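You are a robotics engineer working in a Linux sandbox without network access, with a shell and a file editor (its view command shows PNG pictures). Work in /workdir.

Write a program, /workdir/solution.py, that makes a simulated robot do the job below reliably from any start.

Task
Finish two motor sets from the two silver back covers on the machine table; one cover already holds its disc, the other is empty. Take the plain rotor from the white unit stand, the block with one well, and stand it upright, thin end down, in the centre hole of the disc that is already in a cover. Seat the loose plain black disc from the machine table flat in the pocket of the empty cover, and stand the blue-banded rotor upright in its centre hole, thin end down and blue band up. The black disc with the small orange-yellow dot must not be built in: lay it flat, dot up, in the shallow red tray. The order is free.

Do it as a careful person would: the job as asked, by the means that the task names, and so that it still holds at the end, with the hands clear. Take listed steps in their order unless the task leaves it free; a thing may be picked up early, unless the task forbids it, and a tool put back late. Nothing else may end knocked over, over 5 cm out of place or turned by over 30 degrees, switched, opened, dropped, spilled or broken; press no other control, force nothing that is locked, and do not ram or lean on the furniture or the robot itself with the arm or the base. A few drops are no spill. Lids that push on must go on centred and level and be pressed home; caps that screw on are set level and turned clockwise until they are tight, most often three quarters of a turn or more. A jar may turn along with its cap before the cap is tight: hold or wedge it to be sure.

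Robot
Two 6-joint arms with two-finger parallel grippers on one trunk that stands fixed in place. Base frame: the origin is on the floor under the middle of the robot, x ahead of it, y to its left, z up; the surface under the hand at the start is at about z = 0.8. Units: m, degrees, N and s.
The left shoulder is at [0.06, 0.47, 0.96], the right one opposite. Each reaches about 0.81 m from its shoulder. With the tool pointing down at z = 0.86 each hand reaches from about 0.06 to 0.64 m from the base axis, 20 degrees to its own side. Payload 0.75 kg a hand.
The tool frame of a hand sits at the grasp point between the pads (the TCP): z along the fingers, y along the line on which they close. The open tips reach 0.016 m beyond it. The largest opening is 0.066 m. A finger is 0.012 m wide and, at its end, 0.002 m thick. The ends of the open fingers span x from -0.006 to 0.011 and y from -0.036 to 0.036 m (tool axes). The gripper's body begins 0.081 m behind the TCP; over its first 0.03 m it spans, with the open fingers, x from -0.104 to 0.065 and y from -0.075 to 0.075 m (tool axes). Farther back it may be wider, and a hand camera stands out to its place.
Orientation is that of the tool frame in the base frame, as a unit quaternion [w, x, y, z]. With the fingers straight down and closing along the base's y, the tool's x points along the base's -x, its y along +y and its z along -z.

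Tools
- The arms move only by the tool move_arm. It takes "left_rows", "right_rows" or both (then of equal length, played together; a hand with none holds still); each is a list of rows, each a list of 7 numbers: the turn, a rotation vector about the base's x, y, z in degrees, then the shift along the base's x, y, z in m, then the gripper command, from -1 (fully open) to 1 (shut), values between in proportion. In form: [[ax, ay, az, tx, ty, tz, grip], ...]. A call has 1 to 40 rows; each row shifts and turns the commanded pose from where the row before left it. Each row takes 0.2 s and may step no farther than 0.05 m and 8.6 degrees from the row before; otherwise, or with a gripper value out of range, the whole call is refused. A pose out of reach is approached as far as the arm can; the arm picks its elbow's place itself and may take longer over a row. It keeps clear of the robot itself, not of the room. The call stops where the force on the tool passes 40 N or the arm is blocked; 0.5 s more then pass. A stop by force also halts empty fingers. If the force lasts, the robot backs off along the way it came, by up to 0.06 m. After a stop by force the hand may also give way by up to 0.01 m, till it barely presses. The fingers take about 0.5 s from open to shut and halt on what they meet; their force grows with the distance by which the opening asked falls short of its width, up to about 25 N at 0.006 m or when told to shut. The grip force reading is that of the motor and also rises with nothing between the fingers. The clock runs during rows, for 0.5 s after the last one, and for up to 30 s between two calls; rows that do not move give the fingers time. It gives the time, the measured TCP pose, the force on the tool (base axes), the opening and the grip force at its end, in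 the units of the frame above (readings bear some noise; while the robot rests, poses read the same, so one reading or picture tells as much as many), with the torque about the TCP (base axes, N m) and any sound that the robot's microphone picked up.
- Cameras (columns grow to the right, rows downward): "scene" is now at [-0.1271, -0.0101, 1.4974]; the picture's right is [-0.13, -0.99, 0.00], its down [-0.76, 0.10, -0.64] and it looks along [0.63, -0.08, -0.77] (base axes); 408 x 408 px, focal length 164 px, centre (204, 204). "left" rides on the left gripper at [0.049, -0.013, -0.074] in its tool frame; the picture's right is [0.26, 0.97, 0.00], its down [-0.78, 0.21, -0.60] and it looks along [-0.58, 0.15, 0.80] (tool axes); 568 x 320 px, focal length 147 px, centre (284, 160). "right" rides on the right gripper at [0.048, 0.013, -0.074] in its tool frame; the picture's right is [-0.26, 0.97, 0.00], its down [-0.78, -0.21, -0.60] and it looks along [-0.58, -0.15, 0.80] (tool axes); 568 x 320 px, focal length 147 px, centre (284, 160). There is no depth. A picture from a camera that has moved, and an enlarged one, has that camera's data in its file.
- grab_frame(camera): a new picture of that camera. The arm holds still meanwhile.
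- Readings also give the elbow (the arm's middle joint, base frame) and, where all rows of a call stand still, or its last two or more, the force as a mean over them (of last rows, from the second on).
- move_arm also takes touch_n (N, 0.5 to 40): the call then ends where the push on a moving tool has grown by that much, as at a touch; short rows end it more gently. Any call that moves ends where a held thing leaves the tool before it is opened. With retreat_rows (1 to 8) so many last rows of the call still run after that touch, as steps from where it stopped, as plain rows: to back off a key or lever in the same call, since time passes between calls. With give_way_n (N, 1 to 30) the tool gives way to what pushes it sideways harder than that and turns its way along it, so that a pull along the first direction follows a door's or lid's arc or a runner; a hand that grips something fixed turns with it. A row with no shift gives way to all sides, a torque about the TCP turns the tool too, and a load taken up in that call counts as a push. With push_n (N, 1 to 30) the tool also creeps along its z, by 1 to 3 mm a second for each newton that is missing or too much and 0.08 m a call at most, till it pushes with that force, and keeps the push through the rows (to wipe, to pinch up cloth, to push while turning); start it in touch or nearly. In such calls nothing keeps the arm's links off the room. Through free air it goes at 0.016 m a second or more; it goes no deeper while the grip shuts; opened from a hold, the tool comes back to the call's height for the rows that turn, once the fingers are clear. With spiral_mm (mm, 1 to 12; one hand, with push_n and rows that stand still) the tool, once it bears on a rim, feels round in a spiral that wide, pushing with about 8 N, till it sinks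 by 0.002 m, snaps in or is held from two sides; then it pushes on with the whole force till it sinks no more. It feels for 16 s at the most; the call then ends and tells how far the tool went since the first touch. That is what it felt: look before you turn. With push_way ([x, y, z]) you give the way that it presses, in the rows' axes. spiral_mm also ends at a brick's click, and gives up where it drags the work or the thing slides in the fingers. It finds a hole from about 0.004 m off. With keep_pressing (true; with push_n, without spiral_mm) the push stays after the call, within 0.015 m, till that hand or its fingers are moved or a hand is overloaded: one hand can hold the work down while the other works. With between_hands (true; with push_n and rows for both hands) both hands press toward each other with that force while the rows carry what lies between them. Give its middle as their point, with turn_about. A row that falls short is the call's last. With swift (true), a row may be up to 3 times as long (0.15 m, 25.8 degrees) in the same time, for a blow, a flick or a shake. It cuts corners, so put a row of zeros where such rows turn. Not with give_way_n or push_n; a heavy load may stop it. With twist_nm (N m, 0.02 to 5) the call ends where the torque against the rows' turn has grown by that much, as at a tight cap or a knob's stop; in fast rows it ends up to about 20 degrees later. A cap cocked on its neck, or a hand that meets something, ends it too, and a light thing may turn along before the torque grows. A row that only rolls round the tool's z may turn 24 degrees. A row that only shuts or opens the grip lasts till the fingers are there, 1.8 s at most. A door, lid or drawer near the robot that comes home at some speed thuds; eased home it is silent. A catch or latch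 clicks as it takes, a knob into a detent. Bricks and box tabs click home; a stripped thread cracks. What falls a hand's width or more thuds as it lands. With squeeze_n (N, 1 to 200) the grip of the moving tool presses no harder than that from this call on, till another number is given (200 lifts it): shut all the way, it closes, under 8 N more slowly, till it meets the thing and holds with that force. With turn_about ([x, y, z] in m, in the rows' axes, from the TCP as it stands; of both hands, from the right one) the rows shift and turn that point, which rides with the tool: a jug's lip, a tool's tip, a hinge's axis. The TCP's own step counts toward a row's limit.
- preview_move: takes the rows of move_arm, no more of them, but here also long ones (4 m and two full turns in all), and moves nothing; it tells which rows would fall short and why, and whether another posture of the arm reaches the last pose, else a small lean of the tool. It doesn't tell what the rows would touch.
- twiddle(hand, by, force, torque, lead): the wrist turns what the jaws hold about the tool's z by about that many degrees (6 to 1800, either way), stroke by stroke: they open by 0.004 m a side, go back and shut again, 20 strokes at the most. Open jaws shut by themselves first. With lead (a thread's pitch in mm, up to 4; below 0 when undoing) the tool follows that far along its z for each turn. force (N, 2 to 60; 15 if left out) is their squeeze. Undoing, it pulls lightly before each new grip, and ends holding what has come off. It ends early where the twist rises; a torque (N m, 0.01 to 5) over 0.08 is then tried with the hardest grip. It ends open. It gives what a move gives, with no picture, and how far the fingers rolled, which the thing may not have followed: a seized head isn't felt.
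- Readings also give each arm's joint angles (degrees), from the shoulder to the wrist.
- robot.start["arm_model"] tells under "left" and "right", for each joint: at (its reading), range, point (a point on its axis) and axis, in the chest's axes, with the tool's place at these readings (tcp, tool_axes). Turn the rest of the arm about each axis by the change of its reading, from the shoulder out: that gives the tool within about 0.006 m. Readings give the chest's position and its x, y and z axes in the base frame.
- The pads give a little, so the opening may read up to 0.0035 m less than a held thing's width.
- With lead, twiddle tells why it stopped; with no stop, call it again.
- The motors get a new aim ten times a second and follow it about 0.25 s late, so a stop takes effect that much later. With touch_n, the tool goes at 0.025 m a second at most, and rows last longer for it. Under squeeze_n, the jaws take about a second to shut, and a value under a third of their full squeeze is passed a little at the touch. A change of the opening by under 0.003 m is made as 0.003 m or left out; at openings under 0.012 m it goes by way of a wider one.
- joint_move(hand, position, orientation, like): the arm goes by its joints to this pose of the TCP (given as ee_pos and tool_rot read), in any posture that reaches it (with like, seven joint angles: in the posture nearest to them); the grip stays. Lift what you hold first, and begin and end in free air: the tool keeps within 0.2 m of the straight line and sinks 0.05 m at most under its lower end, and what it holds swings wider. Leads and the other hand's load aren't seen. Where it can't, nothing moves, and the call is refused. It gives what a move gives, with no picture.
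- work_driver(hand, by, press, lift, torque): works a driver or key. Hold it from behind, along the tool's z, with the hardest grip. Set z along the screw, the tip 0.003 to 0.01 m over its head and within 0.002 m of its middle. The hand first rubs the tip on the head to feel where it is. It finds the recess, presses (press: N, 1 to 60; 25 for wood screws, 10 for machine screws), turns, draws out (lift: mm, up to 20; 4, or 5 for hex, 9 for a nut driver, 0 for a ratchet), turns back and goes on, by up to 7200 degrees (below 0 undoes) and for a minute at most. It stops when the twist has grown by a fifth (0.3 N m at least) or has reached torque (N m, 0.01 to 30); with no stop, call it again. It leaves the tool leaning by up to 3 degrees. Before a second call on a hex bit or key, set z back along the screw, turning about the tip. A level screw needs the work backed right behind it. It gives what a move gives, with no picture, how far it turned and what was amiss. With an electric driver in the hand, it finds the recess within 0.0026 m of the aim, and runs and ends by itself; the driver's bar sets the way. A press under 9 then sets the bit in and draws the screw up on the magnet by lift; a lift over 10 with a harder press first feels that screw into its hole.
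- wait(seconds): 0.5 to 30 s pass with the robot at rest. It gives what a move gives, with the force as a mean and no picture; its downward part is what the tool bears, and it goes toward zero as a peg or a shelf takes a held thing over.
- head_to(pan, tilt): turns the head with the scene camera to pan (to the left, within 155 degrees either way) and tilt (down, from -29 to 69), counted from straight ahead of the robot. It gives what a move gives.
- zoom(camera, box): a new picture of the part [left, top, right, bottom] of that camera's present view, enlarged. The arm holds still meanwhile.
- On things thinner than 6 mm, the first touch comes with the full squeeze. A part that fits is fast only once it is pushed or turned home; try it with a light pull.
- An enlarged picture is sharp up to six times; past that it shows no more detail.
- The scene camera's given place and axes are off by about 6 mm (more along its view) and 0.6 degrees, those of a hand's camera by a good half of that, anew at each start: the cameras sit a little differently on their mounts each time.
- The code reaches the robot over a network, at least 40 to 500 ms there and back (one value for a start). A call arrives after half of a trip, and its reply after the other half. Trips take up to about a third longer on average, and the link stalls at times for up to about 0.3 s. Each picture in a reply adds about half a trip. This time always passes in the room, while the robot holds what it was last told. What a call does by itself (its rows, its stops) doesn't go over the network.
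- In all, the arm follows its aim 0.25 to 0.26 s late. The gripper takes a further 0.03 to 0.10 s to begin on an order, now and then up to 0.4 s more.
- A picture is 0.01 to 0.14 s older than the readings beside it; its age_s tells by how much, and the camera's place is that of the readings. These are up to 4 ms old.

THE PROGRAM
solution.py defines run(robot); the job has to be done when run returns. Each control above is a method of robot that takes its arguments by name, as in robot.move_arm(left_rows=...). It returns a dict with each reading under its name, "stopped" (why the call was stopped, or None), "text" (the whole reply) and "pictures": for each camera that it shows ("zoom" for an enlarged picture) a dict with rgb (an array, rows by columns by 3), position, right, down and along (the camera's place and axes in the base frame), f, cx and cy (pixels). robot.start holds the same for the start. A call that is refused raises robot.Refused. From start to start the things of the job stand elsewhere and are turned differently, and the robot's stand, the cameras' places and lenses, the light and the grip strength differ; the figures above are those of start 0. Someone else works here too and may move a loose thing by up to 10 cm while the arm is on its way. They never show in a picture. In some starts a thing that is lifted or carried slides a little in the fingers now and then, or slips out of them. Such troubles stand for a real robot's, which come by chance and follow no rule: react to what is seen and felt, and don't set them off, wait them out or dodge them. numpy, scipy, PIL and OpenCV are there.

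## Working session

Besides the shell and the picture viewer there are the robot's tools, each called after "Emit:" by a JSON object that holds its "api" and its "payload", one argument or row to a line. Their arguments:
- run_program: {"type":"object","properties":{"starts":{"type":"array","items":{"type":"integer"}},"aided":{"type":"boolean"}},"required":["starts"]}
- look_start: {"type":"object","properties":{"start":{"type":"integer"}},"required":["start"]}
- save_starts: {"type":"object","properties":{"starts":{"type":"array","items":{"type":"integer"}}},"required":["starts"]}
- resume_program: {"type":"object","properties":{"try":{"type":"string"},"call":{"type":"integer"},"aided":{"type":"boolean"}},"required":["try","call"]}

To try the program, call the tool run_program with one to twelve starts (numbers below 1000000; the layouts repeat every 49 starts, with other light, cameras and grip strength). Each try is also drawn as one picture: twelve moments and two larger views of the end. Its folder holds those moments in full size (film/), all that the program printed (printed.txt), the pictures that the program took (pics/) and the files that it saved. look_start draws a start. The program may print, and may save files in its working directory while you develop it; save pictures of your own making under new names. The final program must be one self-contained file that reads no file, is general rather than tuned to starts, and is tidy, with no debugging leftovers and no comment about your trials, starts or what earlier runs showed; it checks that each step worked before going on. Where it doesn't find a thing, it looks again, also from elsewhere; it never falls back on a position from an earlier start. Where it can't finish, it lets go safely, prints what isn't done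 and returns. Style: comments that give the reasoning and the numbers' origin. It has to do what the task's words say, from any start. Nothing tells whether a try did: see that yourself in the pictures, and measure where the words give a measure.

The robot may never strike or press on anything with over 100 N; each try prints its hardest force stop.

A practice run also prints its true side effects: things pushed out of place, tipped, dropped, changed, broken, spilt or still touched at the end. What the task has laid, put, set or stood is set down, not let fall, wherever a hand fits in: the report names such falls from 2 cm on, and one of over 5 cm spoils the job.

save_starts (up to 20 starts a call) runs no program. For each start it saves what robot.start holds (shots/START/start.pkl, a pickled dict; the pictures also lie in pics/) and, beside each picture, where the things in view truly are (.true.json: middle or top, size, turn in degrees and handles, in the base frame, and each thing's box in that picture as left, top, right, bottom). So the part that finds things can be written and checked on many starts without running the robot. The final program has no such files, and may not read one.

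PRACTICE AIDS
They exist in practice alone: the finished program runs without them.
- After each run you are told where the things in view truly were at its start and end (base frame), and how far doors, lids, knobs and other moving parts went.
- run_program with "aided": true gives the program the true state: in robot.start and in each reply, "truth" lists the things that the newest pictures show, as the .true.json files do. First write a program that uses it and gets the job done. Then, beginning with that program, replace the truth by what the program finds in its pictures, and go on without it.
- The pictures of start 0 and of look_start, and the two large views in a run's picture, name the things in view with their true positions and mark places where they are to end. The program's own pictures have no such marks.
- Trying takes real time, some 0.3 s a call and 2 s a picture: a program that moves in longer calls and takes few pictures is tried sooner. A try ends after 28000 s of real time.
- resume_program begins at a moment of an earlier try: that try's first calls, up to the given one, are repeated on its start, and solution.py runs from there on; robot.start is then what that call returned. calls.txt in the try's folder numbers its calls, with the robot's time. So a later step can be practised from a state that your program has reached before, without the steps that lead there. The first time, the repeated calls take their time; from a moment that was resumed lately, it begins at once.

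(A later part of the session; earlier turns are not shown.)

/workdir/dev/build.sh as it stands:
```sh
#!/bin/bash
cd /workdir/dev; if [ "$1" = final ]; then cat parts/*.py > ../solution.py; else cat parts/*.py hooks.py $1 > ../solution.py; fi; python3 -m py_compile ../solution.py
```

```bash
cd /workdir/dev && cat parts/80_job.py; cat hooks.py
```

```text
# ---------------------------------------------------------------- the job

class Job:
    """Takes, carries and sets down; every step is checked with a camera before the next."""

    ATTEMPTS, ROUNDS = 10, 50       # for one thing, and in all
    # Places and headings of the left hand, mirrored for the right, that overlook half the table.
    LOOKOUTS = [((0.46, 0.24, 1.06), -50 * DEG), ((0.42, 0.12, 1.06), 0.0)]

    def __init__(self, robot):
        self.world = world = World(robot)
        self.planner = Planner(world)
        # What goes where, in this order: no rotor stands in the way of the first one, and the
        # pocket is filled before the dotted disc passes over it and might fall in.
        self.anchors = {world.plain_rotor: world.built_in_disc, world.plain_disc: world.empty_cover,
                        world.dotted_disc: world.tray, world.blue_rotor: world.plain_disc}
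        self.attempts, self.searches, self.fallen = collections.Counter(), 0, set()

    def has_berth(self, thing):
        """Whether the place for a thing is known and, for the blue-banded rotor, built."""
        anchor = self.anchors[thing]
        return self.is_done(anchor) if anchor in self.anchors else anchor.is_known

    def is_done(self, thing):
        anchor = self.anchors[thing]
        if not thing.is_known or thing.holder or not self.has_berth(thing):
            return False
        pose = inverse(anchor.pose) @ thing.pose
        if anchor is self.world.tray:
            return (np.abs(pose[:2, 3]) < Tray.HALF - Disc.RADIUS).all() and tilt_of(pose) < 4 * DEG
        if is_disc(thing):
            return thing.is_seated and thing.cover is anchor
        foot = apply(pose, Rotor.FOOT * UP)
        return np.hypot(*foot[:2]) < 4 * MM and foot[2] < -15 * MM and tilt_of(pose) < 6 * DEG

    def berth_of(self, thing):
        anchor = self.anchors[thing]
        if anchor is self.world.tray:
            places = apply(frame(axes=anchor.pose[:3, :3]), [(x * MM, y * MM, Tray.FLOOR + Disc.THICKNESS)
                                                             for x in (-22, 0, 22) for y in (-22, 0, 22)])
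            return Berth(anchor, [frame(place, turn) for place in places for turn in HEADINGS], rise=45 * MM)
        if is_disc(thing):      # the pocket has no room for fingers, so they come to rest on its rim
            place, touching = (Cover.TOP - RIM_BELOW_TIPS + Disc.THICKNESS) * UP, (anchor,)
            return Berth(anchor, [frame(place, turn) for turn in HEADINGS], touching)
        place, touching = -(Cover.seat[2, 3] + Rotor.FOOT) * UP, (anchor, anchor.cover)
        return Berth(anchor, [frame(place, turn) for turn in HEADINGS], touching, rise=45 * MM)

    def park(self, arm):
        """Beside the work, where the head sees past the arm."""
        place = 0.33, np.sign(arm.chain.shoulder[1]) * 0.44, 1.04
        if np.linalg.norm(arm.tool[:3, 3] - place) > 0.03:
            self.planner.travel(arm, frame(place, attitude(0, 0)))

    def make_way(self, arm):
        for other in self.world.arms:
            if other is not arm:
                self.park(other)

    def take(self, thing, arm, grip, stance):
        world, part = self.world, inverse(grip)
        out = way_out(thing, thing.pose, thing.pose @ stance @ grip)

        def short_of_it(share, more=0.0):
            """The pose at which the thing would lie in a hand that is still on its way in."""
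            return shifted(thing.pose, share * out + more * unit(out))

        arm.set_jaws(opening_for(thing))
        stands = [short_of_it(1, more) @ stance @ grip for more in (0.05, 0.025, 0)]
        self.planner.travel(arm, next((tool for tool in stands if arm.joints_for(tool) is not None), stands[-1]))
        world.measure_fingers(arm)
        world.confirm(arm, thing)
        world.look_round(arm, 2, thing)
        arm.line(part, short_of_it(1))
        world.confirm(arm, thing)
        arm.settle(part, short_of_it(1), spreads((1.5, 1.5, 3), (1.5, 1.5, 4)))
        out = way_out(thing, thing.pose, arm.tool)
        arm.line(part, short_of_it(0, 2 * MM), step=5 * MM)
        world.confirm(arm, thing)
        arm.settle(part, thing.pose, spreads((1.2, 1.2, 0.8) if is_disc(thing) else 2, (1.5, 1.5, 4)))
        arm.set_jaws(0)
        # The jaws centre the thing. Its y is laid along them, as it can slide only across that.
        local = inverse(arm.tool) @ thing.pose
        across = unit(np.cross([0, 1, 0], local[:3, 2]))
        local = frame(local[:3, 3] * [1, 0, 1], np.c_[across, np.cross(local[:3, 2], across), local[:3, 2]])
        thing.put(arm.tool @ local, spreads((1, 0.5, 1), (1.5, 2, 0)), arm)
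        arm.held = thing
        self.check_hold(arm)

    def check_hold(self, arm):
        self.check_width(arm)
        self.world.confirm(arm, arm.held)

    def check_width(self, arm):
        thing = arm.held    # the pads give by up to 3.5 mm
        if abs(arm.opening - (2 * thing.shape.RADIUS - 1.5 * MM)) > 4 * MM:
            if thing is self.world.dotted_disc and thing.place[2] > TABLE_Z + 25 * MM:
                self.fallen.add(thing)      # even if it has landed in the tray, it is to be laid there
            thing.lose()
            raise Trouble(f"the {thing.name} is not in the fingers, which read {arm.opening / MM:.0f} mm")

    def lift(self, arm):
        """Straight up until the load is clear. Only a rotor in a hole has to keep its line."""
        thing = arm.held
        if is_disc(thing) or is_lying(thing, thing.pose):
            tolerance = spreads((3, 3, 0.3), (1, 1, 3))
        else:
            tolerance = spreads(0.1, (0.1, 0.1, 3))
        goal = shifted(thing.pose, self.planner.rise_to_clear(thing) * UP)
        for _ in range(3):
            if thing.place[2] > goal[2, 3] - 7 * MM:
                return
            arm.line(thing.local, goal, 4 * MM, tolerance)
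        raise Trouble(f"the {thing.name} does not come up")

    def bring_over(self, arm, berth):
        """Carry the load to above a berth. Gives its pose there as a function of the height."""
        grip = inverse(arm.held.local)
        merit, choice = self.planner.best_choice(arm, arm.held, grip, berth)
        if merit == -np.inf:
            raise Trouble(f"the {arm.side} hand cannot set the {arm.held.name} down there")
        self.planner.travel(arm, berth.pose(choice, berth.rise) @ grip)
        return functools.partial(berth.pose, choice)

    def set_down(self, arm, berth):
        world, thing, anchor = self.world, arm.held, berth.anchor.cover or berth.anchor

        def look():
            self.check_hold(arm)
            return world.confirm(arm, anchor)

        self.lift(arm)
        self.check_hold(arm)
        goal = self.bring_over(arm, berth)
        look()
        world.look_round(arm, 2, anchor)
        if not is_disc(thing):
            self.insert(arm, anchor, goal, look)
        else:
            arm.line(thing.local, goal(10 * MM))
            look()
            self.lower_disc(arm, goal, 0.8 if anchor is world.empty_cover else 4)
        self.let_go(arm)
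        if is_disc(thing) and anchor is world.empty_cover:
            thing.put(anchor.pose @ Cover.seat, spreads((1.5, 1.5, 0), 0), cover=anchor)
            self.check_seat(arm, thing)
        else:
            world.confirm(arm, thing)

    def lower_disc(self, arm, goal, play):
        """Centre it to within the play (mm) and bring it down, till it rests or is about to."""
        disc = arm.held
        arm.settle(disc.local, goal(5 * MM), spreads((play, play, 2), (1.5, 1.5, 4)))
        for _ in range(4):
            arm.edge_toward(disc.local, goal(-2 * MM), spreads((0.6, 0.6, 1.5), (2, 2, 4)), learn=False)
            off = -arm.miss(arm.joints, disc.local, goal(0))[0][:3] / MM
            if off[2] < 3 and np.hypot(*off[:2]) < 1.3 * play or off[2] < 0.5:
                break

    def check_seat(self, arm, disc):
        """A disc that has caught on the pocket's rim slopes by 10 degrees and lies 5 mm too high."""
        world, cover = self.world, disc.cover
        world.belief.loosen(disc.name, spreads((1.5, 1.5, 3), (6, 6, 0)))
        world.confirm(arm, cover)
        if not world.look(arm, disc):
            disc.lose()
            raise Trouble(f"the {disc.name} does not show in the pocket")
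        if disc.local[2, 3] - Cover.seat[2, 3] < 2.5 * MM and tilt_of(disc.local) < 5 * DEG:
            disc.is_seated, cover.bare_shape = True, Cover
            disc.put(cover.pose @ Cover.seat, spreads((1.5, 1.5, 0.2), (0.1, 0.1, 0)), cover=cover)
            world.look(arm, cover)

    def push_home(self, disc):
        """Look closely at a disc that lies over the pocket. If it has caught on the rim, the shut
        fingertips push its high edge toward the middle, where it drops in."""
        cover, height = disc.cover, Cover.TOP + 4 * MM

        def point_at(*places):
            arm, axes = self.planner.pointer(places, (disc, cover))
            self.make_way(arm)
            self.planner.travel(arm, frame(places[0], axes) @ inverse(Gripper.POINT))
            return arm, Gripper.POINT @ frame(axes=axes.T)

        arm, _ = point_at(cover.place + 75 * MM * UP)
        self.check_seat(arm, disc)
        if not disc.is_seated:
            high = -unit(disc.pose[:3, 2] * [1, 1, 0])
            start = (disc.place - cover.place) * [1, 1, 0] + (Disc.RADIUS + 12 * MM) * high + height * UP
            end = (Cover.POCKET - 3 * MM) * high + height * UP
            arm, tip = point_at(*(cover.place + place for place in (start + 30 * MM * UP, start, end)))
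            self.world.confirm(arm, cover)
            arm.set_jaws(0)
            arm.line(tip, frame(cover.place + start))
            arm.settle(tip, frame(cover.place + start), spreads((3, 3, 1), 5))
            arm.line(tip, frame(cover.place + end), step=2 * MM)
            arm.line(tip, frame(cover.place + 75 * MM * UP))
            arm.set_jaws(opening_for(disc))
            disc.put(cover.pose @ Cover.seat, spreads((1.5, 1.5, 0), 0), cover=cover)
            self.check_seat(arm, disc)

    def insert(self, arm, cover, goal, look):
        depth, rotor, down = Cover.seat[2, 3], arm.held, frame(Rotor.FOOT * UP)

        def foot_to(height):
            """The foot, and its goal at a height above the disc's face."""
            return rotor.local @ down, shifted(goal(depth + height) @ down, aside)

        def height():
            return -arm.miss(arm.joints, *foot_to(0))[0][2]

        # The hand's camera is unsure along its line of sight, which the head sees from the side.
        # If the foot still lands on the hub, the hole is felt for along that line.
        for ahead in np.array([0, 0, 2.5, -2.5, 5, -5]) * MM:
            aside = ahead * unit(arm.tool[:3, 2] * [1, 1, 0])
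            arm.line(*foot_to(6 * MM))
            if not any([look(), self.world.look(None, cover)]):
                raise Trouble("no camera shows the hole")
            arm.settle(*foot_to(3 * MM), spreads((0.6, 0.6, 1.5), (1.5, 1.5, 5)))
            arm.edge_toward(*foot_to(-8 * MM), spreads((0.5, 0.5, 2), (2, 2, 5)), learn=False)
            if height() < -3 * MM:
                break
        else:
            raise Trouble("the rotor does not go in")
        for _ in range(3):
            arm.line(*foot_to(-depth - 3 * MM), step=3 * MM, learn=False)
            if height() < -depth + 3 * MM:
                break

    def let_go(self, arm):
        thing = arm.held
        thing.put(thing.pose, spreads(2, (2, 2, 0)))
        arm.held = None
        arm.set_jaws(opening_for(thing))
        arm.shift(way_out(thing, thing.pose, arm.tool) + (30 * MM * UP if is_disc(thing) else 0), step=5 * MM)

    def put_aside(self, arm):
        """Lay what a hand holds on a free place of the table. This has to work even unseen."""
        thing, berth = arm.held, self.planner.spare_berth(arm.held)
        self.lift(arm)
        goal = self.bring_over(arm, berth)
        self.check_width(arm)
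        self.world.look_round(arm, 2)
        arm.line(thing.local, goal(10 * MM))
        arm.line(thing.local, goal(-4 * MM), step=3 * MM, learn=False)
        self.let_go(arm)

    def withdraw(self, arm):
        """Open an empty hand and draw it back along its fingers from whatever it is near."""
        if arm.grip > 0.9:
            arm.set_jaws(min(arm.opening + 14 * MM, 66 * MM))
        if self.planner.free_room(arm, arm.joints) < 10 * MM:
            arm.shift(-52 * MM * arm.tool[:3, 2], step=5 * MM)

    def take_stock(self):
        """Clear the head's view and look at everything."""
        for arm in self.world.arms:
            self.withdraw(arm)
            self.park(arm)
            self.world.measure_fingers(arm)
        self.world.survey()

    def search_by_hand(self):
        """Look for what the head does not find from above either half of the table."""
        self.searches += 1
        for arm in self.world.arms:
            if len(self.world.known()) < len(self.world.things):
                side = np.sign(arm.chain.shoulder[1])
                place, heading = self.LOOKOUTS[self.searches % len(self.LOOKOUTS)]
                self.planner.travel(arm, frame(np.multiply(place, (1, side, 1)), attitude(side * heading, 30 * DEG)))
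                self.world.look_round(arm, 3)
                self.world.survey(arm, recheck=False)
                self.park(arm)

    def go_on_with(self, arm):
        """After trouble with a thing in the hand: find its berth again, or else lay it aside."""
        thing = arm.held
        self.check_width(arm)
        self.attempts[thing] += 1
        self.lift(arm)
        for eye in arm, None:
            if not self.has_berth(thing):
                self.world.survey(eye, recheck=False)
        if self.has_berth(thing) and self.attempts[thing] % 4 and self.attempts[thing] < self.ATTEMPTS:
            self.set_down(arm, self.berth_of(thing))
        else:
            self.put_aside(arm)

    def move(self, thing):
        """Bring a thing to its berth, or to where the other hand reaches it."""
        self.attempts[thing] += 1
        self.fallen.discard(thing)
        if thing.cover is self.anchors[thing] and np.hypot(*thing.local[:2, 3]) < Cover.POCKET:
            return self.push_home(thing)
        berth = self.berth_of(thing)
        direct = self.planner.transfer(thing, berth)
        plan = direct or self.planner.transfer(thing, self.planner.spare_berth(thing))
        if not plan:
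            raise Trouble(f"no hand can take the {thing.name}")
        arm = plan[0]
        self.make_way(arm)
        self.take(thing, *plan)
        if direct:
            self.set_down(arm, berth)
        else:
            self.put_aside(arm)

    def run(self, errors):
        """Work until a look from the head shows all done, or nothing is left to try."""
        world, in_doubt = self.world, True
        for _ in range(self.ROUNDS):
            try:
                laden = next((arm for arm in world.arms if arm.held), None)
                if laden:
                    self.go_on_with(laden)
                    continue
                if in_doubt:
                    self.take_stock()
                ready = [thing for thing in self.anchors if thing.is_known and self.has_berth(thing)
                         and (thing in self.fallen or not self.is_done(thing)) and self.attempts[thing] < self.ATTEMPTS]
                if len(world.known()) < len(world.things) and self.searches < (1 if ready else 4):
                    self.search_by_hand()
                elif ready:
                    self.move(min(ready, key=lambda thing: self.attempts[thing] // 3))
                elif in_doubt:
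                    break
                in_doubt = not ready
            except errors as trouble:
                print(trouble)
                in_doubt = True
        for thing, anchor in self.anchors.items():
            if not self.is_done(thing):
                print(f"Not done: the {thing.name} is not seen in place in the {anchor.name}.")


def run(robot):
    Job(robot).run((Trouble, robot.Refused))


# ================================================================ development only
import pickle, time, traceback, os
np.set_printoptions(suppress=True, linewidth=220, precision=1)
_LOG = None; _STATE = dict(truth=[], clock=0, n=0, calls=0); _U = np.repeat([MM, DEG], 3)
def _log(*a): print('%6.1f c%-3d' % (_STATE['clock'], _STATE['calls']), *a, file=_LOG, flush=True)
_NAMES = {'stand': 'white unit stand', 'tray': 'red reject tray', 'filled cover': 'back cover', 'empty cover': 'back cover', 'built-in disc': 'inertia disc',
          'plain disc': 'inertia disc', 'dotted disc': 'test disc', 'plain rotor': 'rotor', 'blue-banded rotor': 'blue banded rotor'}
_OFF = {'stand': .034, 'tray': .015, 'filled cover': .012, 'empty cover': .012, 'built-in disc': -.0045, 'plain disc': -.0045, 'dotted disc': -.0032, 'plain rotor': .013, 'blue-banded rotor': .013}
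def _err(thing):
    c = apply(thing.pose, _OFF[thing.name] * UP)
    T = [x for x in _STATE['truth'] if x['name'] == _NAMES[thing.name] and 'centre' in x]
    if not T: return 'at %s tilt %.1f' % (c * 1e3, tilt_of(thing.pose) / DEG)
    k = min(T, key=lambda x: np.linalg.norm(x['centre'] - c))
    return 'err %s tilt %.1f/%s true %s' % ((c - k['centre']) * 1e3, tilt_of(thing.pose) / DEG, k.get('tilt'), k['centre'])
class _Robot:
    def __init__(s, r): s.r = r; s.start = r.start; s.Refused = r.Refused
    def __getattr__(s, name):
        def call(**kw):
            r = getattr(s.r, name)(**kw); _STATE['calls'] += 1
            if 'truth' in r and r.get('pictures'):
                new = [x for x in r['truth'] if 'centre' in x]
                twin = lambda x, y: x['name'] == y['name'] and (x['name'] not in ('back cover', 'inertia disc') or np.linalg.norm(np.subtract(x['centre'], y['centre'])) < 0.06)
                _STATE['truth'] = [x for x in _STATE['truth'] if not any(twin(x, y) for y in new)] + new
            _STATE['clock'] = r.get('clock', _STATE['clock']); _STATE['last'] = r
            return r
        return call
_best_fit = best_fit
def best_fit(view, outline_at, pose, spread, *a):
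    f = _best_fit(view, outline_at, pose, spread, *a); _STATE['fit'] = (f, outline_at, pose, spread); return f
_measure = World.measure
def _m(self, view, eye, thing):
    t = time.process_time(); r = _measure(self, view, eye, thing); f, outline_at, pose, spread = _STATE['fit']; _STATE['n'] += 1
    _log('  v%03d' % _STATE['n'], eye.name, thing.name, 'HELD' if thing.holder else '', 'ok' if r else 'FAIL', 'f%d' % view.f,
         f and 'sup %.2f n %d sur %.1f' % (f.support, f.count, f.surprise), _err(thing), '%.1fs' % (time.process_time() - t))
    if eye.arm or thing.holder:
        im = np.clip(view.rgb, 0, 255).astype(np.uint8).copy()
        for P, c in ((pose, (0, 255, 0)), (f and f.pose, (255, 0, 0))):
            if P is not None:
                for p in in_picture(view, outline_at(P), P)[1]: im[int(round(p[1])), int(round(p[0]))] = c
        cv2.imwrite('v%03d.png' % _STATE['n'], im[:, :, ::-1])
    if eye.arm or thing.holder or _STATE.get('saved') is not view or not r:
        _STATE['saved'] = view
        pickle.dump(dict(rgb=cv2.imencode('.png', np.clip(view.rgb, 0, 255).astype(np.uint8))[1], f=view.f, centre=view.centre, hidden=np.packbits(view.hidden), pose=pose, spread=spread, shape=thing.shape.__name__, name=thing.name, held=bool(thing.holder),
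                     screens=self.screens(thing), fit=f and f.pose, ok=bool(r), eye=eye.name, read_pose=view.read_pose, truth=_STATE['truth'], joints=eye.arm and eye.arm.joints), open('v%03d.pkl' % _STATE['n'], 'wb'))
    return r
World.measure = _m
def _wrap(cls, name, after=None, before=None):
    old = getattr(cls, name)
    def new(self, *a, **k):
        if before: _log(before(self, *a, **k))
        r = old(self, *a, **k)
        if after: _log(after(self, r, *a, **k))
        return r
    setattr(cls, name, new)
_wrap(World, 'find', lambda s, r, v, e, t: 'find %s %s' % (t.name, 'MISSING' if t.base is None else '%s %s' % (t.shape.__name__, _err(t))))
_wrap(World, 'measure_fingers', lambda s, r, a: 'fingers %s %s %s' % (a.side, a in s.measured, s.belief[a.keys[2]] / _U))
def _F(s): return np.array(_STATE['last'][s.side + '_ft_force']).round().astype(int)
_wrap(Arm, 'line', lambda s, r, p, g, *a, **k: ' line miss %s F %s over %.1f' % (-s.miss(s.joints, p, g)[0][:5] / _U[:5], _F(s), s.overload(s.joints)))
_wrap(Arm, 'edge_toward', lambda s, r, p, g, *a, **k: ' edge miss %s F %s' % (-s.miss(s.joints, p, g)[0][:5] / _U[:5], _F(s)))
_wrap(Planner, 'relieve', lambda s, r, a: ' relieved q %s over %.1f limit %.1f' % (a.joints / DEG, a.overload(a.joints), a.limit))
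_follow = Arm.follow; _MOVES = []
def _f(self, path, learn=True):
    before = self.joints.copy(); full = np.vstack([before, path]); way = np.tanh((full[-1] - full[-2]) / (0.01 * DEG)); aim = self.chain.solve(shifted(self.chain.pose(self.aim(full[-1], way)), self.bias[:3]) @ frame(axes=rot(self.bias[3:])))
    _follow(self, path, learn)
    _MOVES.append(dict(side=self.side, mass=self.held.shape.MASS if self.held else 0, path=full, way=way, aim=aim, after=self.joints.copy(), F=_STATE['last'][self.side + '_ft_force'], learn=learn, call=_STATE['calls']))
    pickle.dump(_MOVES, open('moves.pkl', 'wb'))
Arm.follow = _f
_wrap(Arm, 'set_jaws', lambda s, r, o: ' jaws %.0f -> %.1f' % (o / MM, s.opening / MM))
_wrap(Planner, 'travel', lambda s, r, a, g: ' travel %s to %s miss %s q %s zero %s' % (a.side, g[:3, 3] * 1e3, twist_between(g, a.tool) / _U, a.joints / DEG, a.belief[a.keys[0]] / DEG))
_wrap(Job, 'take', lambda s, r, t, a, g, st: 'taken; grip error %s' % (twist_between(g, inverse(t.local)) / _U), lambda s, t, a, g, st: 'TAKE %s %s lean %.0f' % (t.name, a.side, np.arccos(-g[2, 2]) / DEG))
_wrap(Job, 'set_down', None, lambda s, a, b: 'SET %s' % a.held.name)
_wrap(Job, 'check_seat', lambda s, r, a, d: 'seat %s %s' % (d.is_seated, d.local[:3, 3] / MM))
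_wrap(Job, 'push_home', None, lambda s, d: 'PUSH')
_wrap(Job, 'put_aside', None, lambda s, a: 'ASIDE %s' % a.held.name)
_wrap(Job, 'take_stock', lambda s, r: 'STOCK done %s' % [int(s.is_done(t)) for t in s.anchors])
_wrap(Job, 'search_by_hand', None, lambda s: 'SEARCH')
_print = print
def print(*a, **k):
    _print(*a, **k)
    if 'file' not in k: _log('PRINT', *a)
_run = run
def run(robot):
    global _LOG
    _LOG = open('log.txt', 'w'); t = time.time(); pickle.dump(robot.start, open('start.pkl', 'wb'))
    try: _run(_Robot(robot))
    except Exception: _log(traceback.format_exc()); _print('CRASH', traceback.format_exc().splitlines()[-1])
    _log('END real %.0f cpu %.0f' % (time.time() - t, time.process_time()))
```

```bash
cd /workdir/dev && ./build.sh && ls ../runs | tail -8
```

```text
020_start1
020_start2
021_start2
022_start3
022_start4
022_start5
022_start6
023_start6
```

Emit:
{"api": "run_program", "payload": {
  "starts": [7,8,9,10],
  "aided": true
}}

```text
start 7: the program ran to its end; ended at 291 s after 190 calls; force stops 1, the hardest at 40 N; side effects: none; picture: runs/024_start7/film.png
truly, at the start (base frame, m): rotor middle [0.527, 0.065, 0.912], turned -90.0 degrees; inertia disc bore top [0.465, 0.23, 0.798], turned -102.0 degrees; inertia disc middle [0.364, -0.126, 0.804], turned -146.0 degrees; back cover pocket top [0.519, -0.06, 0.813], turned -172.0 degrees; blue banded rotor middle [0.505, -0.253, 0.82], turned -90.0 degrees; inertia disc bore top [0.364, -0.126, 0.785], turned 37.0 degrees; test disc middle [0.395, 0.14, 0.806], turned 78.0 degrees; red reject tray top [0.713, -0.247, 0.803], turned 118.0 degrees; back cover middle [0.519, -0.06, 0.812], turned -170.0 degrees; bench scale middle [0.46,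 -0.45, 0.809], turned -90.0 degrees; bench scale tare button middle [0.374, -0.505, 0.819], slid to -0.0 (shut 0.0, open 0.002); top drawer middle [0.486, 0.626, 0.637], slid to 0.0 (shut 0.0, open 0.34); white unit stand middle [0.527, 0.065, 0.834], turned -90.0 degrees; arbor press ram middle [0.71, -0.45, 1.123], slid to 0.0 (shut 0.0, open 0.039); back button middle [0.622, 0.4, 0.839], slid to -0.0 (shut 0.0, open 0.004); red reject tray middle [0.713, -0.247, 0.815], turned 118.0 degrees
truly, at the end (base frame, m): rotor middle [0.466, 0.23, 0.88], turned -107.0 degrees; inertia disc bore top [0.465, 0.23, 0.798], turned -102.0 degrees; inertia disc middle [0.519, -0.06, 0.817], turned -147.0 degrees; back cover pocket top [0.519, -0.06, 0.813], turned -172.0 degrees; blue banded rotor middle [0.519, -0.059, 0.88], turned 71.0 degrees; inertia disc bore top [0.519, -0.06, 0.798], turned 36.0 degrees; test disc middle [0.715, -0.248, 0.81], turned 92.0 degrees; red reject tray top [0.713, -0.247, 0.803], turned 118.0 degrees; bench scale tare button middle [0.374, -0.505, 0.819], slid to -0.0 (shut 0.0, open 0.002); bench scale middle [0.46, -0.45, 0.809], turned -90.0 degrees; gauge measure button middle [0.395, -0.668, 0.842], slid to -0.0 (shut 0.0, open 0.004); inertia disc middle [0.465, 0.23, 0.817], turned -90.0 degrees; gauge probe middle [0.45, -0.744, 0.955], slid to -0.0 (shut 0.0, open 0.06); back cover middle [0.465, 0.23, 0.812], turned -90.0 degrees; back button middle [0.622, 0.4, 0.839], slid to -0.0 (shut 0.0, open 0.004); press button middle [0.622, 0.35, 0.839], slid to -0.0 (shut 0.0, open 0.004)
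truly, parts that move: bench scale tare button slides from 0 (shut) to 2 (open) mm: -0 at the start, -0 to -0 on the way, -0 at the end; top drawer slides from 0 (shut) to 340 (open) mm: 0 at the start, 0 to 0 on the way, 0 at the end; arbor press ram slides from 0 (shut) to 39 (open) mm: 0 at the start, 0 to 0 on the way, 0 at the end; back button slides from 0 (shut) to 4 (open) mm: -0 at the start, -0 to -0 on the way, -0 at the end; gauge measure button slides from 0 (shut) to 4 (open) mm: -0 at the start, -0 to -0 on the way, -0 at the end; gauge probe slides from 0 (shut) to 60 (open) mm: -0 at the start, -0 to -0 on the way, -0 at the end; arbor press lever turns from 0 (shut) to 90 (open) degrees: -0 at the start, -0 to -0 on the way, -0 at the end; press button slides from 0 (shut) to 4 (open) mm: -0 at the start, -0 to -0 on the way, -0 at the end
the right camera does not show the plain disc where it should be
the right arm stopped: stopped in row 4 (right hand): the force on the tool passed its limit at 40 N (the readings are from after the stop); the commanded pose is now the measured one

start 8: the program ran to its end; ended at 453 s after 247 calls; force stops 0; side effects: none; picture: runs/024_start8/film.png
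truly, at the start (base frame, m): rotor middle [0.477, 0.065, 0.912], turned -90.0 degrees; inertia disc bore top [0.415, 0.23, 0.798], turned -102.0 degrees; inertia disc middle [0.346, -0.162, 0.804], turned 164.0 degrees; back cover pocket top [0.469, -0.136, 0.813], turned -131.0 degrees; blue banded rotor middle [0.455, -0.253, 0.82], turned -90.0 degrees; inertia disc bore top [0.346, -0.162, 0.785], turned -13.0 degrees; test disc middle [0.306, 0.079, 0.806], turned -42.0 degrees; red reject tray top [0.643, -0.229, 0.803], turned 86.0 degrees; back cover middle [0.469, -0.136, 0.812], turned -129.0 degrees; white unit stand middle [0.477, 0.065, 0.834], turned -90.0 degrees; bench scale middle [0.41, -0.45, 0.809], turned -90.0 degrees; red reject tray middle [0.643, -0.229, 0.815], turned 86.0 degrees; green rack middle [0.595, 0.01, 0.811], turned -90.0 degrees; bench scale tare button middle [0.324, -0.505, 0.819], slid to -0.0 (shut 0.0, open 0.002); arbor press ram middle [0.66, -0.45, 1.123], slid to 0.0 (shut 0.0, open 0.039); top drawer middle [0.436, 0.626, 0.637], slid to 0.0 (shut 0.0, open 0.34)
truly, at the end (base frame, m): rotor middle [0.415, 0.23, 0.88], turned 62.0 degrees; inertia disc bore top [0.415, 0.23, 0.798], turned -102.0 degrees; inertia disc middle [0.474, -0.133, 0.817], turned 147.0 degrees; back cover pocket top [0.473, -0.134, 0.813], turned -131.0 degrees; blue banded rotor middle [0.47, -0.153, 0.889], turned 55.0 degrees; inertia disc bore top [0.474, -0.133, 0.798], turned -30.0 degrees; test disc middle [0.621, -0.226, 0.81], turned -102.0 degrees; bench scale tare button middle [0.324, -0.505, 0.819], slid to -0.0 (shut 0.0, open 0.002); bench scale middle [0.41, -0.45, 0.809], turned -90.0 degrees; gauge measure button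 middle [0.345, -0.668, 0.842], slid to -0.0 (shut 0.0, open 0.004); inertia disc middle [0.415, 0.23, 0.817], turned -90.0 degrees; back button middle [0.572, 0.4, 0.839], slid to -0.0 (shut 0.0, open 0.004); back cover middle [0.415, 0.23, 0.812], turned -90.0 degrees; gauge probe middle [0.4, -0.744, 0.955], slid to -0.0 (shut 0.0, open 0.06); press button middle [0.572, 0.35, 0.839], slid to -0.0 (shut 0.0, open 0.004); arbor press ram middle [0.66, -0.45, 1.123], slid to 0.0 (shut 0.0, open 0.039)
truly, parts that move: bench scale tare button slides from 0 (shut) to 2 (open) mm: -0 at the start, -0 to -0 on the way, -0 at the end; arbor press ram slides from 0 (shut) to 39 (open) mm: 0 at the start, 0 to 0 on the way, 0 at the end; top drawer slides from 0 (shut) to 340 (open) mm: 0 at the start, 0 to 0 on the way, 0 at the end; gauge measure button slides from 0 (shut) to 4 (open) mm: -0 at the start, -0 to -0 on the way, -0 at the end; gauge probe slides from 0 (shut) to 60 (open) mm: -0 at the start, -0 to -0 on the way, -0 at the end; arbor press lever turns from 0 (shut) to 90 (open) degrees: -0 at the start, -0 to -0 on the way, -0 at the end; press power switch turns from 0 (shut) to 90 (open) degrees: 90 at the start, 90 to 90 on the way, 90 at the end; index button slides from 0 (shut) to 4 (open) mm: -0 at the start, -0 to -0 on the way, -0 at the end
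the right camera does not show the blue-banded rotor where it should be
Not done: the dotted disc is not seen in place in the tray.
Not done: the blue-banded rotor is not seen in place in the plain disc.

start 9: the program ran to its end; ended at 420 s after 200 calls; force stops 0; side effects: none; picture: runs/024_start9/film.png
truly, at the start (base frame, m): rotor middle [0.477, 0.065, 0.912], turned -90.0 degrees; inertia disc bore top [0.415, 0.23, 0.798], turned -102.0 degrees; inertia disc middle [0.308, -0.199, 0.804], turned 55.0 degrees; back cover pocket top [0.442, -0.096, 0.813], turned -82.0 degrees; blue banded rotor middle [0.455, -0.253, 0.82], turned -90.0 degrees; inertia disc bore top [0.308, -0.199, 0.785], turned -122.0 degrees; test disc middle [0.333, 0.06, 0.806], turned 46.0 degrees; red reject tray top [0.732, -0.225, 0.803], turned 103.0 degrees; back cover middle [0.442, -0.096, 0.812], turned -80.0 degrees; bench scale middle [0.41, -0.45, 0.809], turned -90.0 degrees; bench scale tare button middle [0.324, -0.505, 0.819], slid to -0.0 (shut 0.0, open 0.002); white unit stand middle [0.477, 0.065, 0.834], turned -90.0 degrees; green rack middle [0.595, 0.01, 0.811], turned -90.0 degrees; arbor press ram middle [0.66, -0.45, 1.123], slid to 0.0 (shut 0.0, open 0.039); top drawer middle [0.436, 0.626, 0.637], slid to 0.0 (shut 0.0, open 0.34); red reject tray middle [0.732, -0.225, 0.815], turned 103.0 degrees
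truly, at the end (base frame, m): rotor middle [0.416, 0.229, 0.88], turned -176.0 degrees; inertia disc bore top [0.416, 0.23, 0.798], turned -102.0 degrees; inertia disc middle [0.443, -0.096, 0.817], turned 54.0 degrees; back cover pocket top [0.442, -0.096, 0.813], turned -82.0 degrees; blue banded rotor middle [0.443, -0.095, 0.88], turned 84.0 degrees; inertia disc bore top [0.443, -0.096, 0.798], turned -123.0 degrees; test disc middle [0.711, -0.229, 0.81], turned 31.0 degrees; red reject tray top [0.732, -0.225, 0.803], turned 103.0 degrees; bench scale tare button middle [0.324, -0.505, 0.819], slid to -0.0 (shut 0.0, open 0.002); bench scale middle [0.41, -0.45, 0.809], turned -90.0 degrees; gauge measure button middle [0.345, -0.668, 0.842], slid to -0.0 (shut 0.0, open 0.004); inertia disc middle [0.416, 0.23, 0.817], turned -90.0 degrees; gauge probe middle [0.4, -0.744, 0.955], slid to -0.0 (shut 0.0, open 0.06); back cover middle [0.415, 0.23, 0.812], turned -90.0 degrees; arbor press ram middle [0.66, -0.45, 1.123], slid to 0.0 (shut 0.0, open 0.039); press power switch middle [0.576, 0.25, 0.844], turned to 90.0 degrees (shut 0.0, open 90.0)
truly, parts that move: bench scale tare button slides from 0 (shut) to 2 (open) mm: -0 at the start, -0 to -0 on the way, -0 at the end; arbor press ram slides from 0 (shut) to 39 (open) mm: 0 at the start, 0 to 0 on the way, 0 at the end; top drawer slides from 0 (shut) to 340 (open) mm: 0 at the start, 0 to 0 on the way, 0 at the end; gauge measure button slides from 0 (shut) to 4 (open) mm: -0 at the start, -0 to -0 on the way, -0 at the end; gauge probe slides from 0 (shut) to 60 (open) mm: -0 at the start, -0 to -0 on the way, -0 at the end; arbor press lever turns from 0 (shut) to 90 (open) degrees: -0 at the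 start, -0 to -0 on the way, -0 at the end; press power switch turns from 0 (shut) to 90 (open) degrees: 90 at the start, 90 to 90 on the way, 90 at the end; index button slides from 0 (shut) to 4 (open) mm: -0 at the start, -0 to -0 on the way, -0 at the end

start 10: the program ran to its end; ended at 451 s after 226 calls; force stops 0; side effects: none; picture: runs/024_start10/film.png
truly, at the start (base frame, m): rotor middle [0.477, 0.065, 0.912], turned -90.0 degrees; inertia disc bore top [0.415, 0.23, 0.798], turned -102.0 degrees; inertia disc middle [0.31, -0.106, 0.804], turned 155.0 degrees; back cover pocket top [0.431, -0.133, 0.813], turned 109.0 degrees; blue banded rotor middle [0.455, -0.253, 0.82], turned -90.0 degrees; inertia disc bore top [0.31, -0.106, 0.785], turned -22.0 degrees; test disc middle [0.317, 0.021, 0.806], turned -120.0 degrees; red reject tray top [0.714, -0.27, 0.803], turned -179.0 degrees; back cover middle [0.431, -0.133, 0.812], turned 111.0 degrees; index button middle [0.572, 0.45, 0.839], slid to -0.0 (shut 0.0, open 0.004); back button middle [0.572, 0.4, 0.839], slid to -0.0 (shut 0.0, open 0.004); top drawer middle [0.436, 0.626, 0.637], slid to 0.0 (shut 0.0, open 0.34); bench scale middle [0.41, -0.45, 0.809], turned -90.0 degrees; white unit stand middle [0.477, 0.065, 0.834], turned -90.0 degrees; bench scale tare button middle [0.324, -0.505, 0.819], slid to -0.0 (shut 0.0, open 0.002); arbor press ram middle [0.66, -0.45, 1.123], slid to 0.0 (shut 0.0, open 0.039)
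truly, at the end (base frame, m): rotor middle [0.414, 0.23, 0.88], turned -14.0 degrees; inertia disc bore top [0.415, 0.23, 0.798], turned -102.0 degrees; inertia disc middle [0.433, -0.133, 0.817], turned 141.0 degrees; back cover pocket top [0.433, -0.132, 0.813], turned 109.0 degrees; blue banded rotor middle [0.433, -0.133, 0.88], turned 87.0 degrees; inertia disc bore top [0.433, -0.133, 0.798], turned -36.0 degrees; test disc middle [0.723, -0.304, 0.81], turned -148.0 degrees; red reject tray top [0.719, -0.283, 0.803], turned -174.0 degrees; bench scale tare button middle [0.324, -0.505, 0.819], slid to -0.0 (shut 0.0, open 0.002); bench scale middle [0.41, -0.45, 0.809], turned -90.0 degrees; gauge measure button middle [0.345, -0.668, 0.842], slid to -0.0 (shut 0.0, open 0.004); inertia disc middle [0.415, 0.23, 0.817], turned -90.0 degrees; gauge probe middle [0.4, -0.744, 0.955], slid to -0.0 (shut 0.0, open 0.06); back cover middle [0.415, 0.23, 0.812], turned -90.0 degrees; arbor press ram middle [0.66, -0.45, 1.123], slid to 0.0 (shut 0.0, open 0.039); press power switch middle [0.576, 0.25, 0.844], turned to 90.0 degrees (shut 0.0, open 90.0)
truly, parts that move: index button slides from 0 (shut) to 4 (open) mm: -0 at the start, -0 to -0 on the way, -0 at the end; back button slides from 0 (shut) to 4 (open) mm: -0 at the start, -0 to -0 on the way, -0 at the end; top drawer slides from 0 (shut) to 340 (open) mm: 0 at the start, 0 to 0 on the way, 0 at the end; bench scale tare button slides from 0 (shut) to 2 (open) mm: -0 at the start, -0 to -0 on the way, -0 at the end; arbor press ram slides from 0 (shut) to 39 (open) mm: 0 at the start, 0 to 0 on the way, 0 at the end; gauge measure button slides from 0 (shut) to 4 (open) mm: -0 at the start, -0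 to -0 on the way, -0 at the end; gauge probe slides from 0 (shut) to 60 (open) mm: -0 at the start, -0 to -0 on the way, -0 at the end; red emergency stop slides from 0 (shut) to 8 (open) mm: 0 at the start, 0 to 0 on the way, 0 at the end
the right arm stopped: stopped in row 28 (right hand): the held thing left the tool; the commanded pose is now the measured one
the dotted disc is not in the fingers, which read 0 mm
the right camera does not show the dotted disc where it should be
the right arm stopped: stopped in row 4 (right hand): the held thing left the tool; the commanded pose is now the measured one
the dotted disc is not in the fingers, which read 0 mm
```

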